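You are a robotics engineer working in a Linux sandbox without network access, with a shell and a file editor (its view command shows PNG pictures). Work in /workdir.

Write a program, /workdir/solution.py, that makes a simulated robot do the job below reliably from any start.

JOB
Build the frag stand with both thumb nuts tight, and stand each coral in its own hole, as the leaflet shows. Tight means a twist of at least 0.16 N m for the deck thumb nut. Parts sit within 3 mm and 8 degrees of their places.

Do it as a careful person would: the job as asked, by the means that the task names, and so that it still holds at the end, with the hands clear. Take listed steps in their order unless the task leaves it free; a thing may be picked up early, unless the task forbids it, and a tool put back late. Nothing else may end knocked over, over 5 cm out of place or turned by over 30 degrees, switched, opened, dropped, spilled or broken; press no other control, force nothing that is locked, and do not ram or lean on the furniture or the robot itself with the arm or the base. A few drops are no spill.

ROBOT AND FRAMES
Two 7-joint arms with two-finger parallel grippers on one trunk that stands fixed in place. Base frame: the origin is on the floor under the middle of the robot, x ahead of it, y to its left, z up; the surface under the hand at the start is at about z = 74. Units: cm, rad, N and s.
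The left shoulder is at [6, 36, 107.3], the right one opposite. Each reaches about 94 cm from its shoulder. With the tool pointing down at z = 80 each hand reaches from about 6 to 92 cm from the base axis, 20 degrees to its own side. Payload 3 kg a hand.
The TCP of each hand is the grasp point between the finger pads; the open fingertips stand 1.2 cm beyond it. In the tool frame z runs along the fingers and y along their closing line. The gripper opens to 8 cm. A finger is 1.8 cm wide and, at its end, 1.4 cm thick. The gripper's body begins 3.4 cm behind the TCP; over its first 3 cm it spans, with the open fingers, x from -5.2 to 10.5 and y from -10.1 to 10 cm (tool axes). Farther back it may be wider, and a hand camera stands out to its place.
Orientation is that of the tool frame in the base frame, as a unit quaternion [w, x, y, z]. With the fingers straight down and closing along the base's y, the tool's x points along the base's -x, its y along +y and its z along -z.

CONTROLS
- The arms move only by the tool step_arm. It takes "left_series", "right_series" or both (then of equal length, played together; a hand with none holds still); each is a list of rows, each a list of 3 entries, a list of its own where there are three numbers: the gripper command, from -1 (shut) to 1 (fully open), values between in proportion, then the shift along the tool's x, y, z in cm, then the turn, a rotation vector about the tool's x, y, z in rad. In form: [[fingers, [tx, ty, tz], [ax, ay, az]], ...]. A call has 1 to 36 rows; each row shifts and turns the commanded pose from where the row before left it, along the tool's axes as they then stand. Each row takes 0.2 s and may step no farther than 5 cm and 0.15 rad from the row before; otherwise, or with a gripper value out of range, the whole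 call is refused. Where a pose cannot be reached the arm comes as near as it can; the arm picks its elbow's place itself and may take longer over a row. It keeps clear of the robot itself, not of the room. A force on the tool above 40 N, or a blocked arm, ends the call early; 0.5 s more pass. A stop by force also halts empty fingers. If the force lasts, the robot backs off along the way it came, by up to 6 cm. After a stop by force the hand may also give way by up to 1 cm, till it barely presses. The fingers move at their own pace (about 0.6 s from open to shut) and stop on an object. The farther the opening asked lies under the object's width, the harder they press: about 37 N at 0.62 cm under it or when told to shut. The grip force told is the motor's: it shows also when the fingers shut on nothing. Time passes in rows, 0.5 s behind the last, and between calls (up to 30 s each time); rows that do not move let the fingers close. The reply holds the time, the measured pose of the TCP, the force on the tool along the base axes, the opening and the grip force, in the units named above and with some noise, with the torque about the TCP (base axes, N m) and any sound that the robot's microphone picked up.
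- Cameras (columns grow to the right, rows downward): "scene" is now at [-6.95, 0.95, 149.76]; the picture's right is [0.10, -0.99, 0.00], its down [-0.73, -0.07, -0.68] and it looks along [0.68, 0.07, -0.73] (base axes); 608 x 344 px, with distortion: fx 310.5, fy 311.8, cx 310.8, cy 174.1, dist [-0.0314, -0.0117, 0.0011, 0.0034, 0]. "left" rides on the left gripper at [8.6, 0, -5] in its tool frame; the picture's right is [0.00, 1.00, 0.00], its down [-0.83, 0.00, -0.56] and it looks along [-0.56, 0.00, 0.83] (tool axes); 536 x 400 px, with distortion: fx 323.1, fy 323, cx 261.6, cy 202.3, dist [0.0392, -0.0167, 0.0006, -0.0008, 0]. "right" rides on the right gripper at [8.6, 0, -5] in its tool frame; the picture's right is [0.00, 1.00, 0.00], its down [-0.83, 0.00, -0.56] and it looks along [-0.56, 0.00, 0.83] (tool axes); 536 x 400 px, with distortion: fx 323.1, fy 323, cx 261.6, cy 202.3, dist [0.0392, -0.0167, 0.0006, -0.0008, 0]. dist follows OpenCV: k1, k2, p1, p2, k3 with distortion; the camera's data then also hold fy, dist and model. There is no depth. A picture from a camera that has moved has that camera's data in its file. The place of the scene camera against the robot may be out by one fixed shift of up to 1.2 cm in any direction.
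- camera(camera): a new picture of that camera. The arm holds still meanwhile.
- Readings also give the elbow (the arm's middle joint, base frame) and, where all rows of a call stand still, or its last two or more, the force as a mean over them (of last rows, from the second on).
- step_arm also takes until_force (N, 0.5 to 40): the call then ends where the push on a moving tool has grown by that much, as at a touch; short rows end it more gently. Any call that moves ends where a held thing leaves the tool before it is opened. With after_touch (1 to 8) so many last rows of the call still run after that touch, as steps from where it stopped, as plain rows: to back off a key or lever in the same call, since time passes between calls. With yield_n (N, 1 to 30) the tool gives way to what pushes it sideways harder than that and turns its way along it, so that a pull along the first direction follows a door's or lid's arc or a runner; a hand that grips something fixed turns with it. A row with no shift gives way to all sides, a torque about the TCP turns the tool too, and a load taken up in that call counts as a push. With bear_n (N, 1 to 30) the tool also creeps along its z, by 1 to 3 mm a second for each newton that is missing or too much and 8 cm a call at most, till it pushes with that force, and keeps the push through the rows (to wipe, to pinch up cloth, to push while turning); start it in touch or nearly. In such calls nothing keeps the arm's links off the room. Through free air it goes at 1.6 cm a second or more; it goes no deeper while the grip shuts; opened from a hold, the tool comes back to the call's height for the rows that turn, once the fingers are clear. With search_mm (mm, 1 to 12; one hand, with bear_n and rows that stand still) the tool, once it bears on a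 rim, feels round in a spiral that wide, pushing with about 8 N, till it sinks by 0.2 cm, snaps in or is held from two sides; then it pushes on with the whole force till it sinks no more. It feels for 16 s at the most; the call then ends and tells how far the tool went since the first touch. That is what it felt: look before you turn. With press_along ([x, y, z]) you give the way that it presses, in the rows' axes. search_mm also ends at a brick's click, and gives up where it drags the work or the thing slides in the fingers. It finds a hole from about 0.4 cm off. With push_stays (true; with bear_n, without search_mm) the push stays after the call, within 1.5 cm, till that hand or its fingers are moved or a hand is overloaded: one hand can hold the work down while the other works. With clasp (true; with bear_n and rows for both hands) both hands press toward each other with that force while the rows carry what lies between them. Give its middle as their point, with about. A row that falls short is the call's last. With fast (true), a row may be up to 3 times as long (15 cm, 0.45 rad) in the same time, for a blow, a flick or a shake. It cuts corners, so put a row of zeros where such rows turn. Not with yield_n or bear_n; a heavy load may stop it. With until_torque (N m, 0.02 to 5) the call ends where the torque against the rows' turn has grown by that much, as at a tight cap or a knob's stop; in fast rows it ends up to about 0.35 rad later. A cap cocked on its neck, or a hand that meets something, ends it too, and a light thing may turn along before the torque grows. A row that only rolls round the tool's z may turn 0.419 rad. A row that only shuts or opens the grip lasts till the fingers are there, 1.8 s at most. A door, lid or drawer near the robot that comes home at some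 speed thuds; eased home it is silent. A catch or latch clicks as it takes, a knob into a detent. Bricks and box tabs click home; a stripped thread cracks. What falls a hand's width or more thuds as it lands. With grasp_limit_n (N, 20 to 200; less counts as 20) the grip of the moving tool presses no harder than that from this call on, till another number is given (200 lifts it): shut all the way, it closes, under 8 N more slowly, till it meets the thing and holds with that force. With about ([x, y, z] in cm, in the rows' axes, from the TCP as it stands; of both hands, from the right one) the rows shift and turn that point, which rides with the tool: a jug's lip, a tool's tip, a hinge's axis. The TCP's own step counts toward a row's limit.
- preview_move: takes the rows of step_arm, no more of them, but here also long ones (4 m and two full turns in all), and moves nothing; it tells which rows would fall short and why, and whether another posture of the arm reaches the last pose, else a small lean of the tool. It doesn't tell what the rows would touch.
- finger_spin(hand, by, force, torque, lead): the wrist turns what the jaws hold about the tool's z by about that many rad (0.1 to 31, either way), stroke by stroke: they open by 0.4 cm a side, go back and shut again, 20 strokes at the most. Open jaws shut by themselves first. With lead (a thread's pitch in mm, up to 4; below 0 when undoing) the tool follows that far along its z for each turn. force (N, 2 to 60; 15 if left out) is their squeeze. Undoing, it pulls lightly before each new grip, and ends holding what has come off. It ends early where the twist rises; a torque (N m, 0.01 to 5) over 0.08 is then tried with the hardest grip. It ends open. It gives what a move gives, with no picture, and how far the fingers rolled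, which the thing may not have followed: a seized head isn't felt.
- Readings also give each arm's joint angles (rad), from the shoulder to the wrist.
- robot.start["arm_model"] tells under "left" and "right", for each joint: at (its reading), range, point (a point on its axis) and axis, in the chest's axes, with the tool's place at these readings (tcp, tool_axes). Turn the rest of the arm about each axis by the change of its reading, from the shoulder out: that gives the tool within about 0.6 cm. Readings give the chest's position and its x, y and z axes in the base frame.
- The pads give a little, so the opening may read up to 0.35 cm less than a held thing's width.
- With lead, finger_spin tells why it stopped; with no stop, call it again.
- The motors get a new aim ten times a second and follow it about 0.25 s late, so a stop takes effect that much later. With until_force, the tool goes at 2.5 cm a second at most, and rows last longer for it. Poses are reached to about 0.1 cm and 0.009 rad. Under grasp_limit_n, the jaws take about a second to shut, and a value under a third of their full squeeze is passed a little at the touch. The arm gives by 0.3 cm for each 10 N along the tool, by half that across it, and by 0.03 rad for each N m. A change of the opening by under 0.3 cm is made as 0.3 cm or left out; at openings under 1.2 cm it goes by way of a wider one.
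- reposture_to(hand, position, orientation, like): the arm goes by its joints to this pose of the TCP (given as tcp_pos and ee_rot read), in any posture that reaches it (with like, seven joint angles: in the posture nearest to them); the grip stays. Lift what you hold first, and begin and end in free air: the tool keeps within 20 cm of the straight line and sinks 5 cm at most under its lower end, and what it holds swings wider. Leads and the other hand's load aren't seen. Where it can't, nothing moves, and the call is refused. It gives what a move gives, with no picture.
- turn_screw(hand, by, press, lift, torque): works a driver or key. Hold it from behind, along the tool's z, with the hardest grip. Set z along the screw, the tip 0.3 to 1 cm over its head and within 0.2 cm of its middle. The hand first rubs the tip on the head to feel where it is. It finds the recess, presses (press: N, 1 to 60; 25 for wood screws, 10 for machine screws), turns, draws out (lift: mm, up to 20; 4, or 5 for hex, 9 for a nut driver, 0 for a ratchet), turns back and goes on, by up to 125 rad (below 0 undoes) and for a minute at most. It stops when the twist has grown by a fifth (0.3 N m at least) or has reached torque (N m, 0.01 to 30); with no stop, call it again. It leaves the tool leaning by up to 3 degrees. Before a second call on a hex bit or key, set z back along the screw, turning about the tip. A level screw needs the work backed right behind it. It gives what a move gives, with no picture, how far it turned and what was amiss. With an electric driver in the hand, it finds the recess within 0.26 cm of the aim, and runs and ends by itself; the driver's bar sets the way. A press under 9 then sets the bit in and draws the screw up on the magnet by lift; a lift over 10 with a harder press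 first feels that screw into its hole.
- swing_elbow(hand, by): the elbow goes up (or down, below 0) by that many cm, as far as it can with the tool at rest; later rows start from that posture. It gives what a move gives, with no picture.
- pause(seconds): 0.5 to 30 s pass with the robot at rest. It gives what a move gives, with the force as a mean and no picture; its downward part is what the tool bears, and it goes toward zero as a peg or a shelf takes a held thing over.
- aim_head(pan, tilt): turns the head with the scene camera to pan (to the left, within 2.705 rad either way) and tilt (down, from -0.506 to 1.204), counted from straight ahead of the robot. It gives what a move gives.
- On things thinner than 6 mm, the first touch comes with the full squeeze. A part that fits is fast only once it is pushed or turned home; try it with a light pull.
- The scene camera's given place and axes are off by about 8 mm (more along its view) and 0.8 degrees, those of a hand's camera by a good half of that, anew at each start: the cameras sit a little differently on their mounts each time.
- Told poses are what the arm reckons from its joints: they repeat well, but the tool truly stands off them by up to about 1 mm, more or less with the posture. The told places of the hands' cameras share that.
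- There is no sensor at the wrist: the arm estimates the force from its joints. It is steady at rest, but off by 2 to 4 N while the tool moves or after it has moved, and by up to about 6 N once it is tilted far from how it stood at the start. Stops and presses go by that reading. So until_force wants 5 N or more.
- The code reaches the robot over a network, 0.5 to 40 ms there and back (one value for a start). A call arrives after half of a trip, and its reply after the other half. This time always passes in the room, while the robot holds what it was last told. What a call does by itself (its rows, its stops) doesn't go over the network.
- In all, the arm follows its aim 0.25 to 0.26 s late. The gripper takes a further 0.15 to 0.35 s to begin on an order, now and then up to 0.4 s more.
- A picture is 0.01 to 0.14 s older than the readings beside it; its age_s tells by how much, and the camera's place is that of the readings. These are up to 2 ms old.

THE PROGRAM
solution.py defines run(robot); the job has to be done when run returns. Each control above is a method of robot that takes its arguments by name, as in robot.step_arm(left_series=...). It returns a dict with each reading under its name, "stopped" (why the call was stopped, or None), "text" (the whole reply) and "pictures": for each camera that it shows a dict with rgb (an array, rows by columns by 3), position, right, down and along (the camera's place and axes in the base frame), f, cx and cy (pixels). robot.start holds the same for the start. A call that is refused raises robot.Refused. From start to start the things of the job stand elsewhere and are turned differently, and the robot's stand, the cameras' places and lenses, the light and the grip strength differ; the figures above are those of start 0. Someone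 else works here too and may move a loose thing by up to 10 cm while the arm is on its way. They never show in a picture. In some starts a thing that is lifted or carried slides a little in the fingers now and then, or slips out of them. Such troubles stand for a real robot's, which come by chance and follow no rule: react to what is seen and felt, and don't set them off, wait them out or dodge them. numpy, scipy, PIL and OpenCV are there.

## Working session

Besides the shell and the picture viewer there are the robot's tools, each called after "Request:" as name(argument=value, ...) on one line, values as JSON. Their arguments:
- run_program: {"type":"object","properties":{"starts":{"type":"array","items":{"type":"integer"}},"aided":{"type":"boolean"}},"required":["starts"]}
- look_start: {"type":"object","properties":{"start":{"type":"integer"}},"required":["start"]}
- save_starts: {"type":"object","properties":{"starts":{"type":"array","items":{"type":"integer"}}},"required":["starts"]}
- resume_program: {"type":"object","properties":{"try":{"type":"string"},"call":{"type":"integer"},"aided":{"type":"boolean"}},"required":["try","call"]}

Start 0 reads:
time_s: 0.0
left_tcp_pos: [47.06, 41.47, 102.07]
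left_ee_rot: [0.0, -0.001, 1.0, 0.0]
left_force: [0.0, 0.0, 0.0]
left_ft_torque: [0.0, 0.0, 0.0]
left_width: 8.0
left_finger_force: 0.0
left_joint angles: [-0.178, -0.34, 0.045, 2.573, 0.019, 0.909, -0.147]
left_elbow: [3.29, 35.1, 139.81]
right_tcp_pos: [57.01, -1.65, 104.3]
right_ee_rot: [0.0, 0.0, 1.0, 0.0]
right_force: [0.0, 0.0, 0.0]
right_ft_torque: [0.0, 0.0, 0.0]
right_width: 8.0
right_finger_force: 0.0
right_joint angles: [0.504, 0.225, 0.096, 1.848, -0.024, 1.07, 0.607]
right_elbow: [18.8, -28.01, 136.31]
chest position: [-0.01, 0.01, 107.3]
chest axes: [[1.0, 0.0, 0.0], [0.0, 1.0, 0.0], [0.0, 0.0, 1.0]]
head pan, tilt: [0.099, 0.822]
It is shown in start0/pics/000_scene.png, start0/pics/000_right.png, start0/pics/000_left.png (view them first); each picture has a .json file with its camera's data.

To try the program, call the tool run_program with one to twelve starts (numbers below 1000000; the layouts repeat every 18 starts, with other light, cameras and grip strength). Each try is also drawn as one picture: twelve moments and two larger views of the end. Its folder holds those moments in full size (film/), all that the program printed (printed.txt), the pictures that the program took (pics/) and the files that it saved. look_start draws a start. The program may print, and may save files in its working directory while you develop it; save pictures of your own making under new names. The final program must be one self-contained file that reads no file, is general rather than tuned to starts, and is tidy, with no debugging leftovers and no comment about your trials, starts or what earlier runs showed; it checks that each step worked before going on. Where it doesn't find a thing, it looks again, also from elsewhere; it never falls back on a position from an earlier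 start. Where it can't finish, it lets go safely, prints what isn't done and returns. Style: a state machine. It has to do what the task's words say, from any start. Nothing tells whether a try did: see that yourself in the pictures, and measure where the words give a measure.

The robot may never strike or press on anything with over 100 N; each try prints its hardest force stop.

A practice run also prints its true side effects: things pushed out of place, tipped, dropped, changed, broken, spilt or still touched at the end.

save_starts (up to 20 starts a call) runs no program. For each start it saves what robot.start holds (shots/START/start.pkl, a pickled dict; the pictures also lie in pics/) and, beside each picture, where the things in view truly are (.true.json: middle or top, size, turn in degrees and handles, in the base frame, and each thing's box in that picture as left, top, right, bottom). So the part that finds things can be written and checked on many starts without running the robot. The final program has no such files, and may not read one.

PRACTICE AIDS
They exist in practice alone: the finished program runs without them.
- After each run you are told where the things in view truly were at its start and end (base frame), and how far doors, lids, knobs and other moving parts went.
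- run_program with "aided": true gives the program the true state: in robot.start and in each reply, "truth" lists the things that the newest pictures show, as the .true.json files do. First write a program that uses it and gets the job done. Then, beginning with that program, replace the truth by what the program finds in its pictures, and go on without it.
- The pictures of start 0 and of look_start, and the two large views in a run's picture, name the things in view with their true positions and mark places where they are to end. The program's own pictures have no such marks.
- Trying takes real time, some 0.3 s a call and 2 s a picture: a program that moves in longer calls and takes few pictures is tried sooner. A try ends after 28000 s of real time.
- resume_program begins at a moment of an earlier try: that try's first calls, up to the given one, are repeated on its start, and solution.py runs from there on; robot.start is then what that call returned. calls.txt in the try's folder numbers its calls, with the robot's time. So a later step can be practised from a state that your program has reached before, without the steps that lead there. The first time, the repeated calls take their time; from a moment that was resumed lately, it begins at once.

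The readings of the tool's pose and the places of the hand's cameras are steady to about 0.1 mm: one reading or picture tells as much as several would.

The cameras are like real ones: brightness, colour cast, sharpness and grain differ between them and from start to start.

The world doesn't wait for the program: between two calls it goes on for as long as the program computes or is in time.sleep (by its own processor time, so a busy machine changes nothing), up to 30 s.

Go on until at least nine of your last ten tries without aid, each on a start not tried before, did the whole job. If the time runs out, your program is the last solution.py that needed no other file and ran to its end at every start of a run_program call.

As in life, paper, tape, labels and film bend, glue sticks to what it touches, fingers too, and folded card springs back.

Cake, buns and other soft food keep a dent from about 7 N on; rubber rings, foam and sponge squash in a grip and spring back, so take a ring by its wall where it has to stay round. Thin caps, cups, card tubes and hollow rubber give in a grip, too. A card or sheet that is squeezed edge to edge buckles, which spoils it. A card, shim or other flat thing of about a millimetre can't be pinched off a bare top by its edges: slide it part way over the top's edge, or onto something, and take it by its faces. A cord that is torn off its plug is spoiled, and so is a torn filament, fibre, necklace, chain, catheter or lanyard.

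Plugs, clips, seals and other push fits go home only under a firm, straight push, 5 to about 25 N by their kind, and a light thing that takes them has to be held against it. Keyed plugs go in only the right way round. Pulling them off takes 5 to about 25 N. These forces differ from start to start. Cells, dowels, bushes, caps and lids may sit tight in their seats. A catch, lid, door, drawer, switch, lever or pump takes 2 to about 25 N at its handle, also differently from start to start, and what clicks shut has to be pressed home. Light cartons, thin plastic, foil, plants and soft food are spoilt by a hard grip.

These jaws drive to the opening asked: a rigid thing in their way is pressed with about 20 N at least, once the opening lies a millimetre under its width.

```bash
cd /workdir; ls -laR . | head -50; cat start0/pics/*.json; nproc; free -g; python3 -c "import cv2, scipy, numpy; print(cv2.__version__, scipy.__version__, numpy.__version__)"
```

```text
.:
total 16
drwxr-xr-x  4 agent agent 4096 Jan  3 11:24 .
drwxr-xr-x 22 root  root  4096 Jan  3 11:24 ..
drwxr-xr-x  2 agent agent 4096 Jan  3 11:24 pics
drwxr-xr-x  3 agent agent 4096 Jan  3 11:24 start0

./pics:
total 8
drwxr-xr-x 2 agent agent 4096 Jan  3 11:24 .
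drwxr-xr-x 4 agent agent 4096 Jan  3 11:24 ..

./start0:
total 12
drwxr-xr-x 3 agent agent 4096 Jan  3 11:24 .
drwxr-xr-x 4 agent agent 4096 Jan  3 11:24 ..
drwxr-xr-x 2 agent agent 4096 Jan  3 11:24 pics

./start0/pics:
total 992
drwxr-xr-x 2 agent agent   4096 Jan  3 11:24 .
drwxr-xr-x 3 agent agent   4096 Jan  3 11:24 ..
-rw-r--r-- 1 agent agent    269 Jan  1  1970 000_left.json
-rw-r--r-- 1 agent agent 300512 Jan  1  1970 000_left.png
-rw-r--r-- 1 agent agent    269 Jan  1  1970 000_right.json
-rw-r--r-- 1 agent agent 340304 Jan  1  1970 000_right.png
-rw-r--r-- 1 agent agent    272 Jan  1  1970 000_scene.json
-rw-r--r-- 1 agent agent 344863 Jan  1  1970 000_scene.png
{"position": [38.42, 41.52, 107.17], "right": [-0.0006, 1.0, 0.0009], "down": [0.8269, -0.0, 0.5624], "along": [0.5624, 0.0011, -0.8269], "f": 323.1, "cx": 261.6, "cy": 202.3, "fy": 323.0, "dist": [0.0392, -0.0167, 0.0006, -0.0008, 0], "model": "radial", "age_s": 0.02}{"position": [48.35, -1.51, 109.25], "right": [0.0001, 1.0, 0.0013], "down": [0.8272, -0.0009, 0.562], "along": [0.562, 0.001, -0.8272], "f": 323.1, "cx": 261.6, "cy": 202.3, "fy": 323.0, "dist": [0.0392, -0.0167, 0.0006, -0.0008, 0], "model": "radial", "age_s": 0.016}{"position": [-6.95, 0.95, 149.76], "right": [0.0996, -0.995, 0.0], "down": [-0.7288, -0.073, -0.6809], "along": [0.6775, 0.0678, -0.7324], "f": 310.5, "cx": 310.8, "cy": 174.1, "fy": 311.8, "dist": [-0.0314, -0.0117, 0.0011, 0.0034, 0], "model": "radial", "age_s": 0.034}2
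               total        used        free      shared  buff/cache   available
Mem:               3           0           3           0           0           3
Swap:              0           0           0
4.12.0 1.16.1 2.3.5
```

View /workdir/start0/pics/000_scene.png

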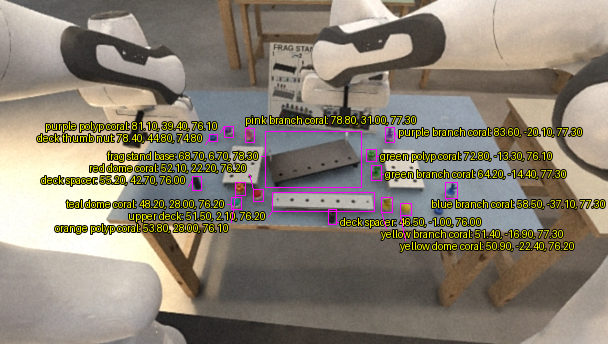

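View /workdir/start0/pics/000_right.png

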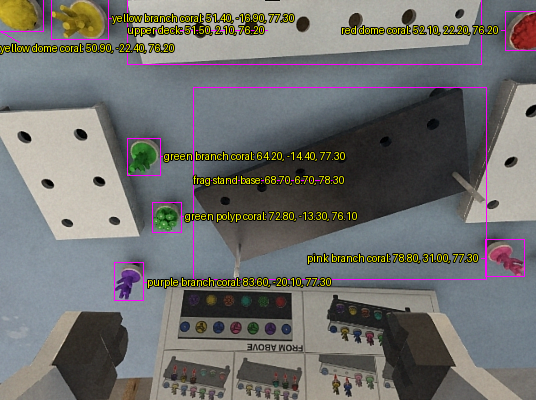

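View /workdir/start0/pics/000_left.png

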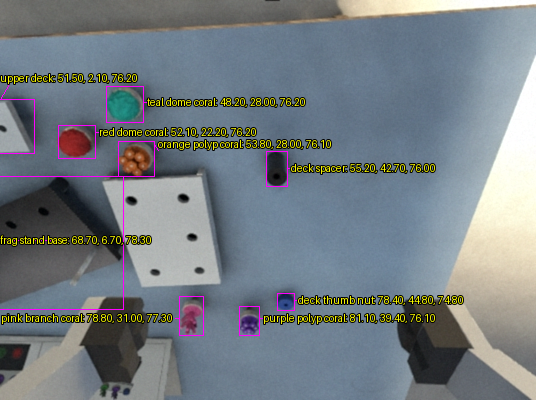

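Request:
save_starts(starts=[0,1,2,3,4,5,6,7,8,9,10,11,12,13,14,15,16,17])

```text
shots/0: start.pkl, pics/000_scene.true.json, pics/000_right.true.json, pics/000_left.true.json
shots/1: start.pkl, pics/000_scene.true.json, pics/000_right.true.json, pics/000_left.true.json
shots/2: start.pkl, pics/000_scene.true.json, pics/000_right.true.json, pics/000_left.true.json
shots/3: start.pkl, pics/000_scene.true.json, pics/000_right.true.json, pics/000_left.true.json
shots/4: start.pkl, pics/000_scene.true.json, pics/000_right.true.json, pics/000_left.true.json
shots/5: start.pkl, pics/000_scene.true.json, pics/000_right.true.json, pics/000_left.true.json
shots/6: start.pkl, pics/000_scene.true.json, pics/000_right.true.json, pics/000_left.true.json
shots/7: start.pkl, pics/000_scene.true.json, pics/000_right.true.json, pics/000_left.true.json
shots/8: start.pkl, pics/000_scene.true.json, pics/000_right.true.json, pics/000_left.true.json
shots/9: start.pkl, pics/000_scene.true.json, pics/000_right.true.json, pics/000_left.true.json
shots/10: start.pkl, pics/000_scene.true.json, pics/000_right.true.json, pics/000_left.true.json
shots/11: start.pkl, pics/000_scene.true.json, pics/000_right.true.json, pics/000_left.true.json
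shots/12: start.pkl, pics/000_scene.true.json, pics/000_right.true.json, pics/000_left.true.json
shots/13: start.pkl, pics/000_scene.true.json, pics/000_right.true.json, pics/000_left.true.json
shots/14: start.pkl, pics/000_scene.true.json, pics/000_right.true.json, pics/000_left.true.json
shots/15: start.pkl, pics/000_scene.true.json, pics/000_right.true.json, pics/000_left.true.json
shots/16: start.pkl, pics/000_scene.true.json, pics/000_right.true.json, pics/000_left.true.json
shots/17: start.pkl, pics/000_scene.true.json, pics/000_right.true.json, pics/000_left.true.json
```

Request:
look_start(start=1)

```text
time_s: 0.0
left_tcp_pos: [60.15, 27.69, 106.51]
left_ee_rot: [0.0, 0.0, 1.0, 0.0]
left_force: [0.0, 0.0, 0.0]
left_ft_torque: [0.0, 0.0, 0.0]
left_width: 8.0
left_finger_force: 0.0
left_joint angles: [0.115, 0.007, 0.037, 2.077, 0.0, 1.058, 0.152]
left_elbow: [14.4, 34.72, 138.79]
right_tcp_pos: [62.4, -30.37, 105.93]
right_ee_rot: [0.0, 0.0, 1.0, 0.0]
right_force: [0.0, 0.0, 0.0]
right_ft_torque: [0.0, 0.0, 0.0]
right_width: 8.0
right_finger_force: 0.1
right_joint angles: [0.087, 0.068, 0.012, 2.016, -0.002, 1.058, 0.101]
right_elbow: [16.28, -35.01, 138.31]
chest position: [0.0, 0.01, 107.29]
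chest axes: [[1.0, 0.0, 0.0], [0.0, 1.0, 0.0], [0.0, 0.0, 1.0]]
head pan, tilt: [-0.155, 0.887]
pictures: runs/002_start1/pics/000_scene.png, runs/002_start1/pics/000_right.png, runs/002_start1/pics/000_left.png
```

```bash
cd /workdir; cat shots/0/pics/000_scene.true.json; echo; python3 -c "
import pickle
s=pickle.load(open('shots/0/start.pkl','rb'))
for k,v in s.items():
    if k=='pictures':
        for c,p in v.items(): print(c,{kk:(vv if kk!='rgb' else vv.shape) for kk,vv in p.items()})
    else: print(k,v)
"; ls -R shots/0 runs
```

```text
{"time_s": 0.0, "things": [{"name": "frag stand base", "centre": [68.7, 6.7, 78.3], "size": [30.0, 12.4, 8.7], "yaw": -66.0, "tilt": 0, "foot_top_z": [74.0, 82.7], "box": [265, 131, 361, 187]}, {"name": "upper deck", "centre": [51.5, 2.1, 76.2], "size": [30.0, 5.0, 0.8], "yaw": -87.0, "tilt": 0, "foot_top_z": [75.8, 76.6], "box": [272, 192, 374, 211]}, {"name": "deck spacer", "centre": [55.2, 42.7, 76.0], "size": [2.2, 2.1, 4.0], "yaw": -155.0, "tilt": 0, "foot_top_z": [74.0, 78.0], "box": [192, 176, 201, 190]}, {"name": "deck spacer", "centre": [46.5, -1.0, 76.0], "size": [2.2, 2.1, 4.0], "yaw": 99.0, "tilt": 0, "foot_top_z": [74.0, 78.0], "box": [328, 209, 336, 224]}, {"name": "purple branch coral", "centre": [83.6, -20.1, 77.3], "size": [3.0, 3.0, 6.5], "yaw": -142.0, "tilt": 0, "foot_top_z": [74.0, 80.5], "box": [385, 127, 394, 142]}, {"name": "green branch coral", "centre": [64.2, -14.4, 77.3], "size": [3.1, 3.0, 6.5], "yaw": 150.0, "tilt": 0, "foot_top_z": [74.0, 80.5], "box": [371, 165, 381, 180]}, {"name": "pink branch coral", "centre": [78.8, 31.0, 77.3], "size": [3.0, 3.0, 6.6], "yaw": -120.0, "tilt": 0, "foot_top_z": [74.0, 80.6], "box": [245, 128, 254, 142]}, {"name": "blue branch coral", "centre": [58.5, -37.1, 77.3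], "size": [3.1, 3.0, 6.5], "yaw": -151.0, "tilt": 0, "foot_top_z": [74.0, 80.5], "box": [445, 182, 457, 198]}, {"name": "yellow branch coral", "centre": [51.4, -16.9, 77.3], "size": [3.1, 3.0, 6.5], "yaw": -61.0, "tilt": 0, "foot_top_z": [74.0, 80.5], "box": [381, 197, 392, 212]}, {"name": "red dome coral", "centre": [52.1, 22.2, 76.2], "size": [3.0, 3.0, 4.4], "yaw": -117.0, "tilt": 0, "foot_top_z": [74.0, 78.4], "box": [253, 189, 263, 201]}, {"name": "green polyp coral", "centre": [72.8, -13.3, 76.1], "size": [3.0, 3.0, 4.2], "yaw": -105.0, "tilt": 0, "foot_top_z": [74.0, 78.2], "box": [366, 149, 376, 161]}, {"name": "teal dome coral", "centre": [48.2, 28.0, 76.2], "size": [3.0, 3.0, 4.4], "yaw": 102.0, "tilt": 0, "foot_top_z": [74.0, 78.4], "box": [231, 197, 241, 209]}, {"name": "orange polyp coral", "centre": [53.8, 28.0, 76.1], "size": [3.0, 3.0, 4.2], "yaw": -169.0, "tilt": 0, "foot_top_z": [74.0, 78.2], "box": [235, 182, 245, 195]}, {"name": "yellow dome coral", "centre": [50.9, -22.4, 76.2], "size": [3.0, 3.0, 4.4], "yaw": 19.0, "tilt": 0, "foot_top_z": [74.0, 78.4], "box": [400, 203, 411, 215]}, {"name": "purple polyp coral", "centre": [81.1, 39.4, 76.1], "size": [3.0, 3.0, 4.2], "yaw": -93.0, "tilt": 0, "foot_top_z": [74.0, 78.2], "box": [224, 126, 233, 137]}, {"name": "deck thumb nut", "centre": [78.4, 44.8, 74.8], "size": [2.5, 2.4, 1.7], "yaw": 36.0, "tilt": 0, "foot_top_z": [74.0, 75.7], "box": [209, 134, 217, 141]}]}
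stopped None
text time_s: 0.0
left_tcp_pos: [47.06, 41.47, 102.07]
left_ee_rot: [0.0, -0.001, 1.0, 0.0]
left_force: [0.0, 0.0, 0.0]
left_ft_torque: [0.0, 0.0, 0.0]
left_width: 8.0
left_finger_force: 0.0
left_joint angles: [-0.178, -0.34, 0.045, 2.573, 0.019, 0.909, -0.147]
left_elbow: [3.29, 35.1, 139.81]
right_tcp_pos: [57.01, -1.65, 104.3]
right_ee_rot: [0.0, 0.0, 1.0, 0.0]
right_force: [0.0, 0.0, 0.0]
right_ft_torque: [0.0, 0.0, 0.0]
right_width: 8.0
right_finger_force: 0.0
right_joint angles: [0.504, 0.225, 0.096, 1.848, -0.024, 1.07, 0.607]
right_elbow: [18.8, -28.01, 136.31]
chest position: [-0.01, 0.01, 107.3]
chest axes: [[1.0, 0.0, 0.0], [0.0, 1.0, 0.0], [0.0, 0.0, 1.0]]
head pan, tilt: [0.099, 0.822]
time_s 0.0
left_tcp_pos [47.06, 41.47, 102.07]
left_ee_rot [0.0, -0.001, 1.0, 0.0]
left_force [0.0, 0.0, 0.0]
left_ft_torque [0.0, 0.0, 0.0]
left_width 8.0
left_finger_force 0.0
left_joint angles [-0.178, -0.34, 0.045, 2.573, 0.019, 0.909, -0.147]
left_elbow [3.29, 35.1, 139.81]
right_tcp_pos [57.01, -1.65, 104.3]
right_ee_rot [0.0, 0.0, 1.0, 0.0]
right_force [0.0, 0.0, 0.0]
right_ft_torque [0.0, 0.0, 0.0]
right_width 8.0
right_finger_force 0.0
right_joint angles [0.504, 0.225, 0.096, 1.848, -0.024, 1.07, 0.607]
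right_elbow [18.8, -28.01, 136.31]
chest position [-0.01, 0.01, 107.3]
chest axes [[1.0, 0.0, 0.0], [0.0, 1.0, 0.0], [0.0, 0.0, 1.0]]
head pan, tilt [0.099, 0.822]
scene {'position': array([ -6.95,   0.95, 149.76]), 'right': array([ 0.0996, -0.995 ,  0.    ]), 'down': array([-0.7288, -0.073 , -0.6809]), 'along': array([ 0.6775,  0.0678, -0.7324]), 'f': 310.5, 'cx': 310.8, 'cy': 174.1, 'fy': 311.8, 'dist': array([-0.0314, -0.0117,  0.0011,  0.0034,  0.    ]), 'model': 'radial', 'age_s': 0.034, 'rgb': (344, 608, 3)}
right {'position': array([ 48.35,  -1.51, 109.25]), 'right': array([1.0e-04, 1.0e+00, 1.3e-03]), 'down': array([ 0.8272, -0.0009,  0.562 ]), 'along': array([ 0.562 ,  0.001 , -0.8272]), 'f': 323.1, 'cx': 261.6, 'cy': 202.3, 'fy': 323.0, 'dist': array([ 0.0392, -0.0167,  0.0006, -0.0008,  0.    ]), 'model': 'radial', 'age_s': 0.016, 'rgb': (400, 536, 3)}
left {'position': array([ 38.42,  41.52, 107.17]), 'right': array([-6.e-04,  1.e+00,  9.e-04]), 'down': array([ 0.8269, -0.    ,  0.5624]), 'along': array([ 0.5624,  0.0011, -0.8269]), 'f': 323.1, 'cx': 261.6, 'cy': 202.3, 'fy': 323.0, 'dist': array([ 0.0392, -0.0167,  0.0006, -0.0008,  0.    ]), 'model': 'radial', 'age_s': 0.02, 'rgb': (400, 536, 3)}
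arm_model {'left': {'at': [-0.17872, -0.33999, 0.0452, 2.57174, 0.0199, 0.90984, -0.14696], 'range': [[-2.86234, 2.86234], [-1.72788, 1.72788], [-2.86234, 2.86234], [0.10472, 3.03687], [-2.86234, 2.86234], [-0.57596, 3.12414], [-3.64774, 2.07694]], 'point': [[6.0, 36.0, 0.0], [6.0, 36.0, 0.0], [-4.37, 34.13, 29.79], [3.34, 35.14, 32.54], [38.35, 40.2, 15.47], [38.35, 40.2, 15.47], [47.05, 41.49, 4.77]], 'axis': [[0.0, 0.0, -1.0], [-0.1777, 0.9841, 0.0], [0.3282, 0.0593, -0.9427], [-0.1357, 0.9906, 0.0151], [-0.7807, -0.1162, 0.614], [-0.1478, 0.989, -0.0006], [0.0001, 0.0006, 1.0]], 'slides': [False, False, False, False, False, False, False], 'tcp': [47.05, 41.48, -5.23], 'tool_axes': [[-1.0, -0.0013, 0.0001], [-0.0013, 1.0, -0.0006], [-0.0001, -0.0006, -1.0]]}, 'right': {'at': [0.50388, 0.22532, 0.09547, 1.84865, -0.02409, 1.06954, 0.6079], 'range': [[-2.86234, 2.86234], [-1.72788, 1.72788], [-2.86234, 2.86234], [0.10472, 3.03687], [-2.86234, 2.86234], [-0.57596, 3.12414], [-3.64774, 2.07694]], 'point': [[6.0, -36.0, 0.0], [6.0, -36.0, 0.0], [12.18, -32.59, 30.8], [18.81, -28.04, 28.97], [49.8, -6.69, 17.72], [49.8, -6.69, 17.72], [57.01, -1.66, 7.01]], 'axis': [[0.0, 0.0, 1.0], [-0.4828, 0.8757, 0.0], [0.1957, 0.1079, 0.9747], [-0.562, 0.8269, 0.0213], [0.7192, 0.5012, -0.4812], [-0.5717, 0.8205, 0.0002], [-0.0007, -0.0003, -1.0]], 'slides': [False, False, False, False, False, False, False], 'tcp': [57.01, -1.66, -2.99], 'tool_axes': [[-1.0, -0.0008, 0.0007], [-0.0008, 1.0, -0.0003], [-0.0007, -0.0003, -1.0]]}}
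runs:
002_start1

runs/002_start1:
pics

runs/002_start1/pics:
000_left.json
000_left.png
000_right.json
000_right.png
000_scene.json
000_scene.png

shots/0:
pics
start.pkl

shots/0/pics:
000_left.json
000_left.png
000_left.true.json
000_right.json
000_right.png
000_right.true.json
000_scene.json
000_scene.png
000_scene.true.json
```

View /workdir/runs/002_start1/pics/000_scene.png

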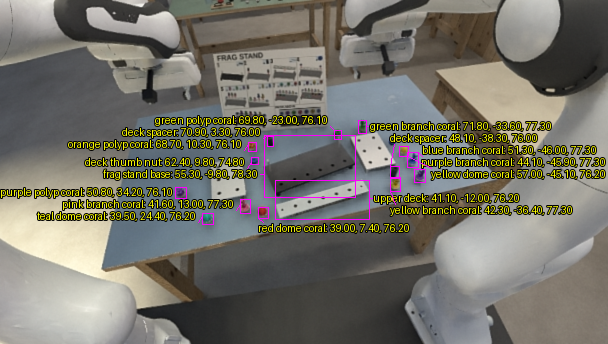

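```bash
cd /workdir; mkdir -p tmp; cat > tmp/mont.py <<'E'
import cv2, numpy as np, sys
for k in range(3):
    ims=[]
    for s in range(6*k,6*k+6):
        im=cv2.imread(f'shots/{s}/pics/000_scene.png')
        im=im[20:270,80:540]
        im=cv2.resize(im,None,fx=1.8,fy=1.8,interpolation=cv2.INTER_CUBIC)
        cv2.putText(im,str(s),(5,25),0,1,(0,255,255),2)
        ims.append(im)
    cv2.imwrite(f'tmp/m{k}.png',np.vstack([np.hstack(ims[i:i+2]) for i in (0,2,4)]))
E
python3 tmp/mont.py
python3 - <<'E'
import json,pickle
for s in range(18):
    th={}
    for c in ['scene','left','right']:
        for t in json.load(open(f'/workdir/shots/{s}/pics/000_{c}.true.json'))['things']:
            th[(t['name'],tuple(t['centre']))]=t
    print(s,len(th))
    print('   ',' | '.join(f"{t['name'].replace(' coral','')} {t['centre'][0]:.0f},{t['centre'][1]:.0f}"+(f" yaw{t['yaw']} {t['size']} z{t['foot_top_z']}" if t['name'] in('frag stand base','upper deck') else '') for k,t in sorted(th.items())))
E
```

```text
0 16
    blue branch 58,-37 | deck spacer 46,-1 | deck spacer 55,43 | deck thumb nut 78,45 | frag stand base 69,7 yaw-66.0 [30.0, 12.4, 8.7] z[74.0, 82.7] | green branch 64,-14 | green polyp 73,-13 | orange polyp 54,28 | pink branch 79,31 | purple branch 84,-20 | purple polyp 81,39 | red dome 52,22 | teal dome 48,28 | upper deck 52,2 yaw-87.0 [30.0, 5.0, 0.8] z[75.8, 76.6] | yellow branch 51,-17 | yellow dome 51,-22
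1 16
    blue branch 51,-46 | deck spacer 48,-38 | deck spacer 71,3 | deck thumb nut 62,10 | frag stand base 55,-10 yaw-74.0 [30.0, 12.4, 8.7] z[74.0, 82.7] | green branch 72,-34 | green polyp 70,-23 | orange polyp 69,10 | pink branch 42,13 | purple branch 44,-46 | purple polyp 51,34 | red dome 39,7 | teal dome 40,24 | upper deck 41,-12 yaw-80.0 [30.0, 5.0, 0.8] z[75.8, 76.6] | yellow branch 42,-36 | yellow dome 57,-45
2 16
    blue branch 52,-47 | deck spacer 58,-23 | deck spacer 60,-2 | deck thumb nut 60,27 | frag stand base 69,-6 yaw-96.0 [30.0, 12.4, 8.7] z[74.0, 82.7] | green branch 82,-37 | green polyp 46,-33 | orange polyp 66,32 | pink branch 83,-0 | purple branch 81,-8 | purple polyp 49,-2 | red dome 58,17 | teal dome 84,13 | upper deck 54,-6 yaw-97.0 [30.0, 5.0, 0.8] z[75.8, 76.6] | yellow branch 65,-26 | yellow dome 78,-24
3 16
    blue branch 78,-1 | deck spacer 44,2 | deck spacer 79,21 | deck thumb nut 51,34 | frag stand base 60,3 yaw-88.0 [30.0, 12.4, 8.7] z[74.0, 82.7] | green branch 71,-7 | green polyp 80,-8 | orange polyp 44,18 | pink branch 66,42 | purple branch 49,-22 | purple polyp 87,36 | red dome 51,27 | teal dome 71,6 | upper deck 50,4 yaw-88.0 [30.0, 5.0, 0.8] z[75.8, 76.6] | yellow branch 79,-26 | yellow dome 58,-33
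4 16
    blue branch 74,-21 | deck spacer 48,33 | deck spacer 57,-33 | deck thumb nut 62,39 | frag stand base 69,-3 yaw-86.0 [30.0, 12.4, 8.7] z[74.0, 82.7] | green branch 86,-39 | green polyp 87,-26 | orange polyp 58,12 | pink branch 55,27 | purple branch 57,-38 | purple polyp 81,12 | red dome 80,26 | teal dome 76,34 | upper deck 51,-5 yaw-88.0 [30.0, 5.0, 0.8] z[75.8, 76.6] | yellow branch 81,-11 | yellow dome 55,-24
5 16
    blue branch 66,-16 | deck spacer 43,29 | deck spacer 69,-4 | deck thumb nut 74,29 | frag stand base 54,3 yaw-88.0 [30.0, 12.4, 8.7] z[74.0, 82.7] | green branch 69,-24 | green polyp 71,-40 | orange polyp 41,23 | pink branch 68,37 | purple branch 59,-36 | purple polyp 45,38 | red dome 66,2 | teal dome 70,10 | upper deck 41,-5 yaw-86.0 [30.0, 5.0, 0.8] z[75.8, 76.6] | yellow branch 42,-30 | yellow dome 72,-11
6 16
    blue branch 53,-23 | deck spacer 58,4 | deck spacer 58,-42 | deck thumb nut 54,30 | frag stand base 67,-4 yaw-94.0 [30.0, 12.4, 8.7] z[74.0, 82.7] | green branch 79,-12 | green polyp 78,-22 | orange polyp 64,35 | pink branch 81,9 | purple branch 53,-32 | purple polyp 73,14 | red dome 80,17 | teal dome 84,23 | upper deck 50,2 yaw-90.0 [30.0, 5.0, 0.8] z[75.8, 76.6] | yellow branch 65,-22 | yellow dome 80,-32
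7 16
    blue branch 75,-31 | deck spacer 47,16 | deck spacer 58,-59 | deck thumb nut 66,25 | frag stand base 66,-16 yaw-94.0 [30.0, 12.4, 8.7] z[74.0, 82.7] | green branch 50,-55 | green polyp 68,-52 | orange polyp 52,24 | pink branch 54,2 | purple branch 50,-41 | purple polyp 82,-2 | red dome 65,3 | teal dome 54,14 | upper deck 51,-19 yaw-96.0 [30.0, 5.0, 0.8] z[75.8, 76.6] | yellow branch 54,-49 | yellow dome 76,-48
8 16
    blue branch 78,-14 | deck spacer 47,16 | deck spacer 56,-42 | deck thumb nut 48,34 | frag stand base 66,-2 yaw-89.0 [30.0, 12.4, 8.7] z[74.0, 82.7] | green branch 53,-31 | green polyp 64,-39 | orange polyp 76,-0 | pink branch 53,30 | purple branch 46,-22 | purple polyp 68,40 | red dome 67,15 | teal dome 76,34 | upper deck 54,-5 yaw-86.0 [30.0, 5.0, 0.8] z[75.8, 76.6] | yellow branch 52,-25 | yellow dome 47,-16
9 16
    blue branch 75,-4 | deck spacer 44,7 | deck spacer 78,6 | deck thumb nut 42,29 | frag stand base 62,12 yaw-85.0 [30.0, 12.4, 8.7] z[74.0, 82.7] | green branch 73,8 | green polyp 54,-14 | orange polyp 49,47 | pink branch 76,28 | purple branch 47,-19 | purple polyp 57,52 | red dome 49,39 | teal dome 80,16 | upper deck 50,11 yaw-84.0 [30.0, 5.0, 0.8] z[75.8, 76.6] | yellow branch 71,-25 | yellow dome 92,-15
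10 16
    blue branch 63,-21 | deck spacer 37,2 | deck spacer 70,-18 | deck thumb nut 44,24 | frag stand base 56,-3 yaw-93.0 [30.0, 12.4, 8.7] z[74.0, 82.7] | green branch 67,-0 | green polyp 70,-12 | orange polyp 47,34 | pink branch 74,0 | purple branch 68,-40 | purple polyp 60,14 | red dome 66,35 | teal dome 45,17 | upper deck 44,-4 yaw-92.0 [30.0, 5.0, 0.8] z[75.8, 76.6] | yellow branch 48,-40 | yellow dome 40,-30
11 16
    blue branch 74,-40 | deck spacer 44,15 | deck spacer 64,-53 | deck thumb nut 76,23 | frag stand base 57,-12 yaw-94.0 [30.0, 12.4, 8.7] z[74.0, 82.7] | green branch 75,-19 | green polyp 67,-26 | orange polyp 47,26 | pink branch 75,-10 | purple branch 41,-37 | purple polyp 47,3 | red dome 73,6 | teal dome 70,-14 | upper deck 43,-18 yaw-91.0 [30.0, 5.0, 0.8] z[75.8, 76.6] | yellow branch 45,-50 | yellow dome 72,-54
12 16
    blue branch 81,-17 | deck spacer 59,-32 | deck spacer 78,15 | deck thumb nut 62,46 | frag stand base 64,10 yaw-92.0 [30.0, 12.4, 8.7] z[74.0, 82.7] | green branch 49,-32 | green polyp 49,-13 | orange polyp 76,24 | pink branch 76,4 | purple branch 64,-28 | purple polyp 52,25 | red dome 71,53 | teal dome 55,45 | upper deck 49,8 yaw-82.0 [30.0, 5.0, 0.8] z[75.8, 76.6] | yellow branch 70,-30 | yellow dome 77,-6
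13 16
    blue branch 80,-9 | deck spacer 45,-0 | deck spacer 71,18 | deck thumb nut 78,19 | frag stand base 63,-2 yaw94.0 [30.0, 12.4, 8.7] z[74.0, 82.7] | green branch 52,-18 | green polyp 77,0 | orange polyp 81,39 | pink branch 52,39 | purple branch 77,-16 | purple polyp 47,26 | red dome 64,40 | teal dome 48,33 | upper deck 51,0 yaw-83.0 [30.0, 5.0, 0.8] z[75.8, 76.6] | yellow branch 80,-35 | yellow dome 51,-34
14 16
    blue branch 51,-25 | deck spacer 62,-39 | deck spacer 62,36 | deck thumb nut 79,4 | frag stand base 63,-1 yaw-86.0 [30.0, 12.4, 8.7] z[74.0, 82.7] | green branch 77,-25 | green polyp 59,-34 | orange polyp 47,26 | pink branch 76,13 | purple branch 76,-36 | purple polyp 78,-2 | red dome 72,42 | teal dome 53,37 | upper deck 51,-0 yaw-92.0 [30.0, 5.0, 0.8] z[75.8, 76.6] | yellow branch 78,-8 | yellow dome 83,-27
15 16
    blue branch 74,-24 | deck spacer 48,-7 | deck spacer 54,-47 | deck thumb nut 54,25 | frag stand base 66,-10 yaw-92.0 [30.0, 12.4, 8.7] z[74.0, 82.7] | green branch 80,-11 | green polyp 53,-40 | orange polyp 80,4 | pink branch 59,31 | purple branch 72,-47 | purple polyp 55,19 | red dome 55,12 | teal dome 65,32 | upper deck 55,-9 yaw-88.0 [30.0, 5.0, 0.8] z[75.8, 76.6] | yellow branch 55,-30 | yellow dome 84,-19
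16 16
    blue branch 47,-32 | deck spacer 39,39 | deck spacer 46,-22 | deck thumb nut 52,42 | frag stand base 53,3 yaw-88.0 [30.0, 12.4, 8.7] z[74.0, 82.7] | green branch 38,-13 | green polyp 67,-15 | orange polyp 41,29 | pink branch 68,12 | purple branch 74,-25 | purple polyp 70,44 | red dome 65,34 | teal dome 65,24 | upper deck 38,6 yaw-83.0 [30.0, 5.0, 0.8] z[75.8, 76.6] | yellow branch 67,-7 | yellow dome 67,6
17 16
    blue branch 73,1 | deck spacer 46,-9 | deck spacer 48,33 | deck thumb nut 58,22 | frag stand base 62,3 yaw-80.0 [30.0, 12.4, 8.7] z[74.0, 82.7] | green branch 78,-25 | green polyp 53,-35 | orange polyp 78,36 | pink branch 81,25 | purple branch 57,-40 | purple polyp 74,12 | red dome 54,39 | teal dome 43,22 | upper deck 50,1 yaw-82.0 [30.0, 5.0, 0.8] z[75.8, 76.6] | yellow branch 82,-6 | yellow dome 58,-33
```

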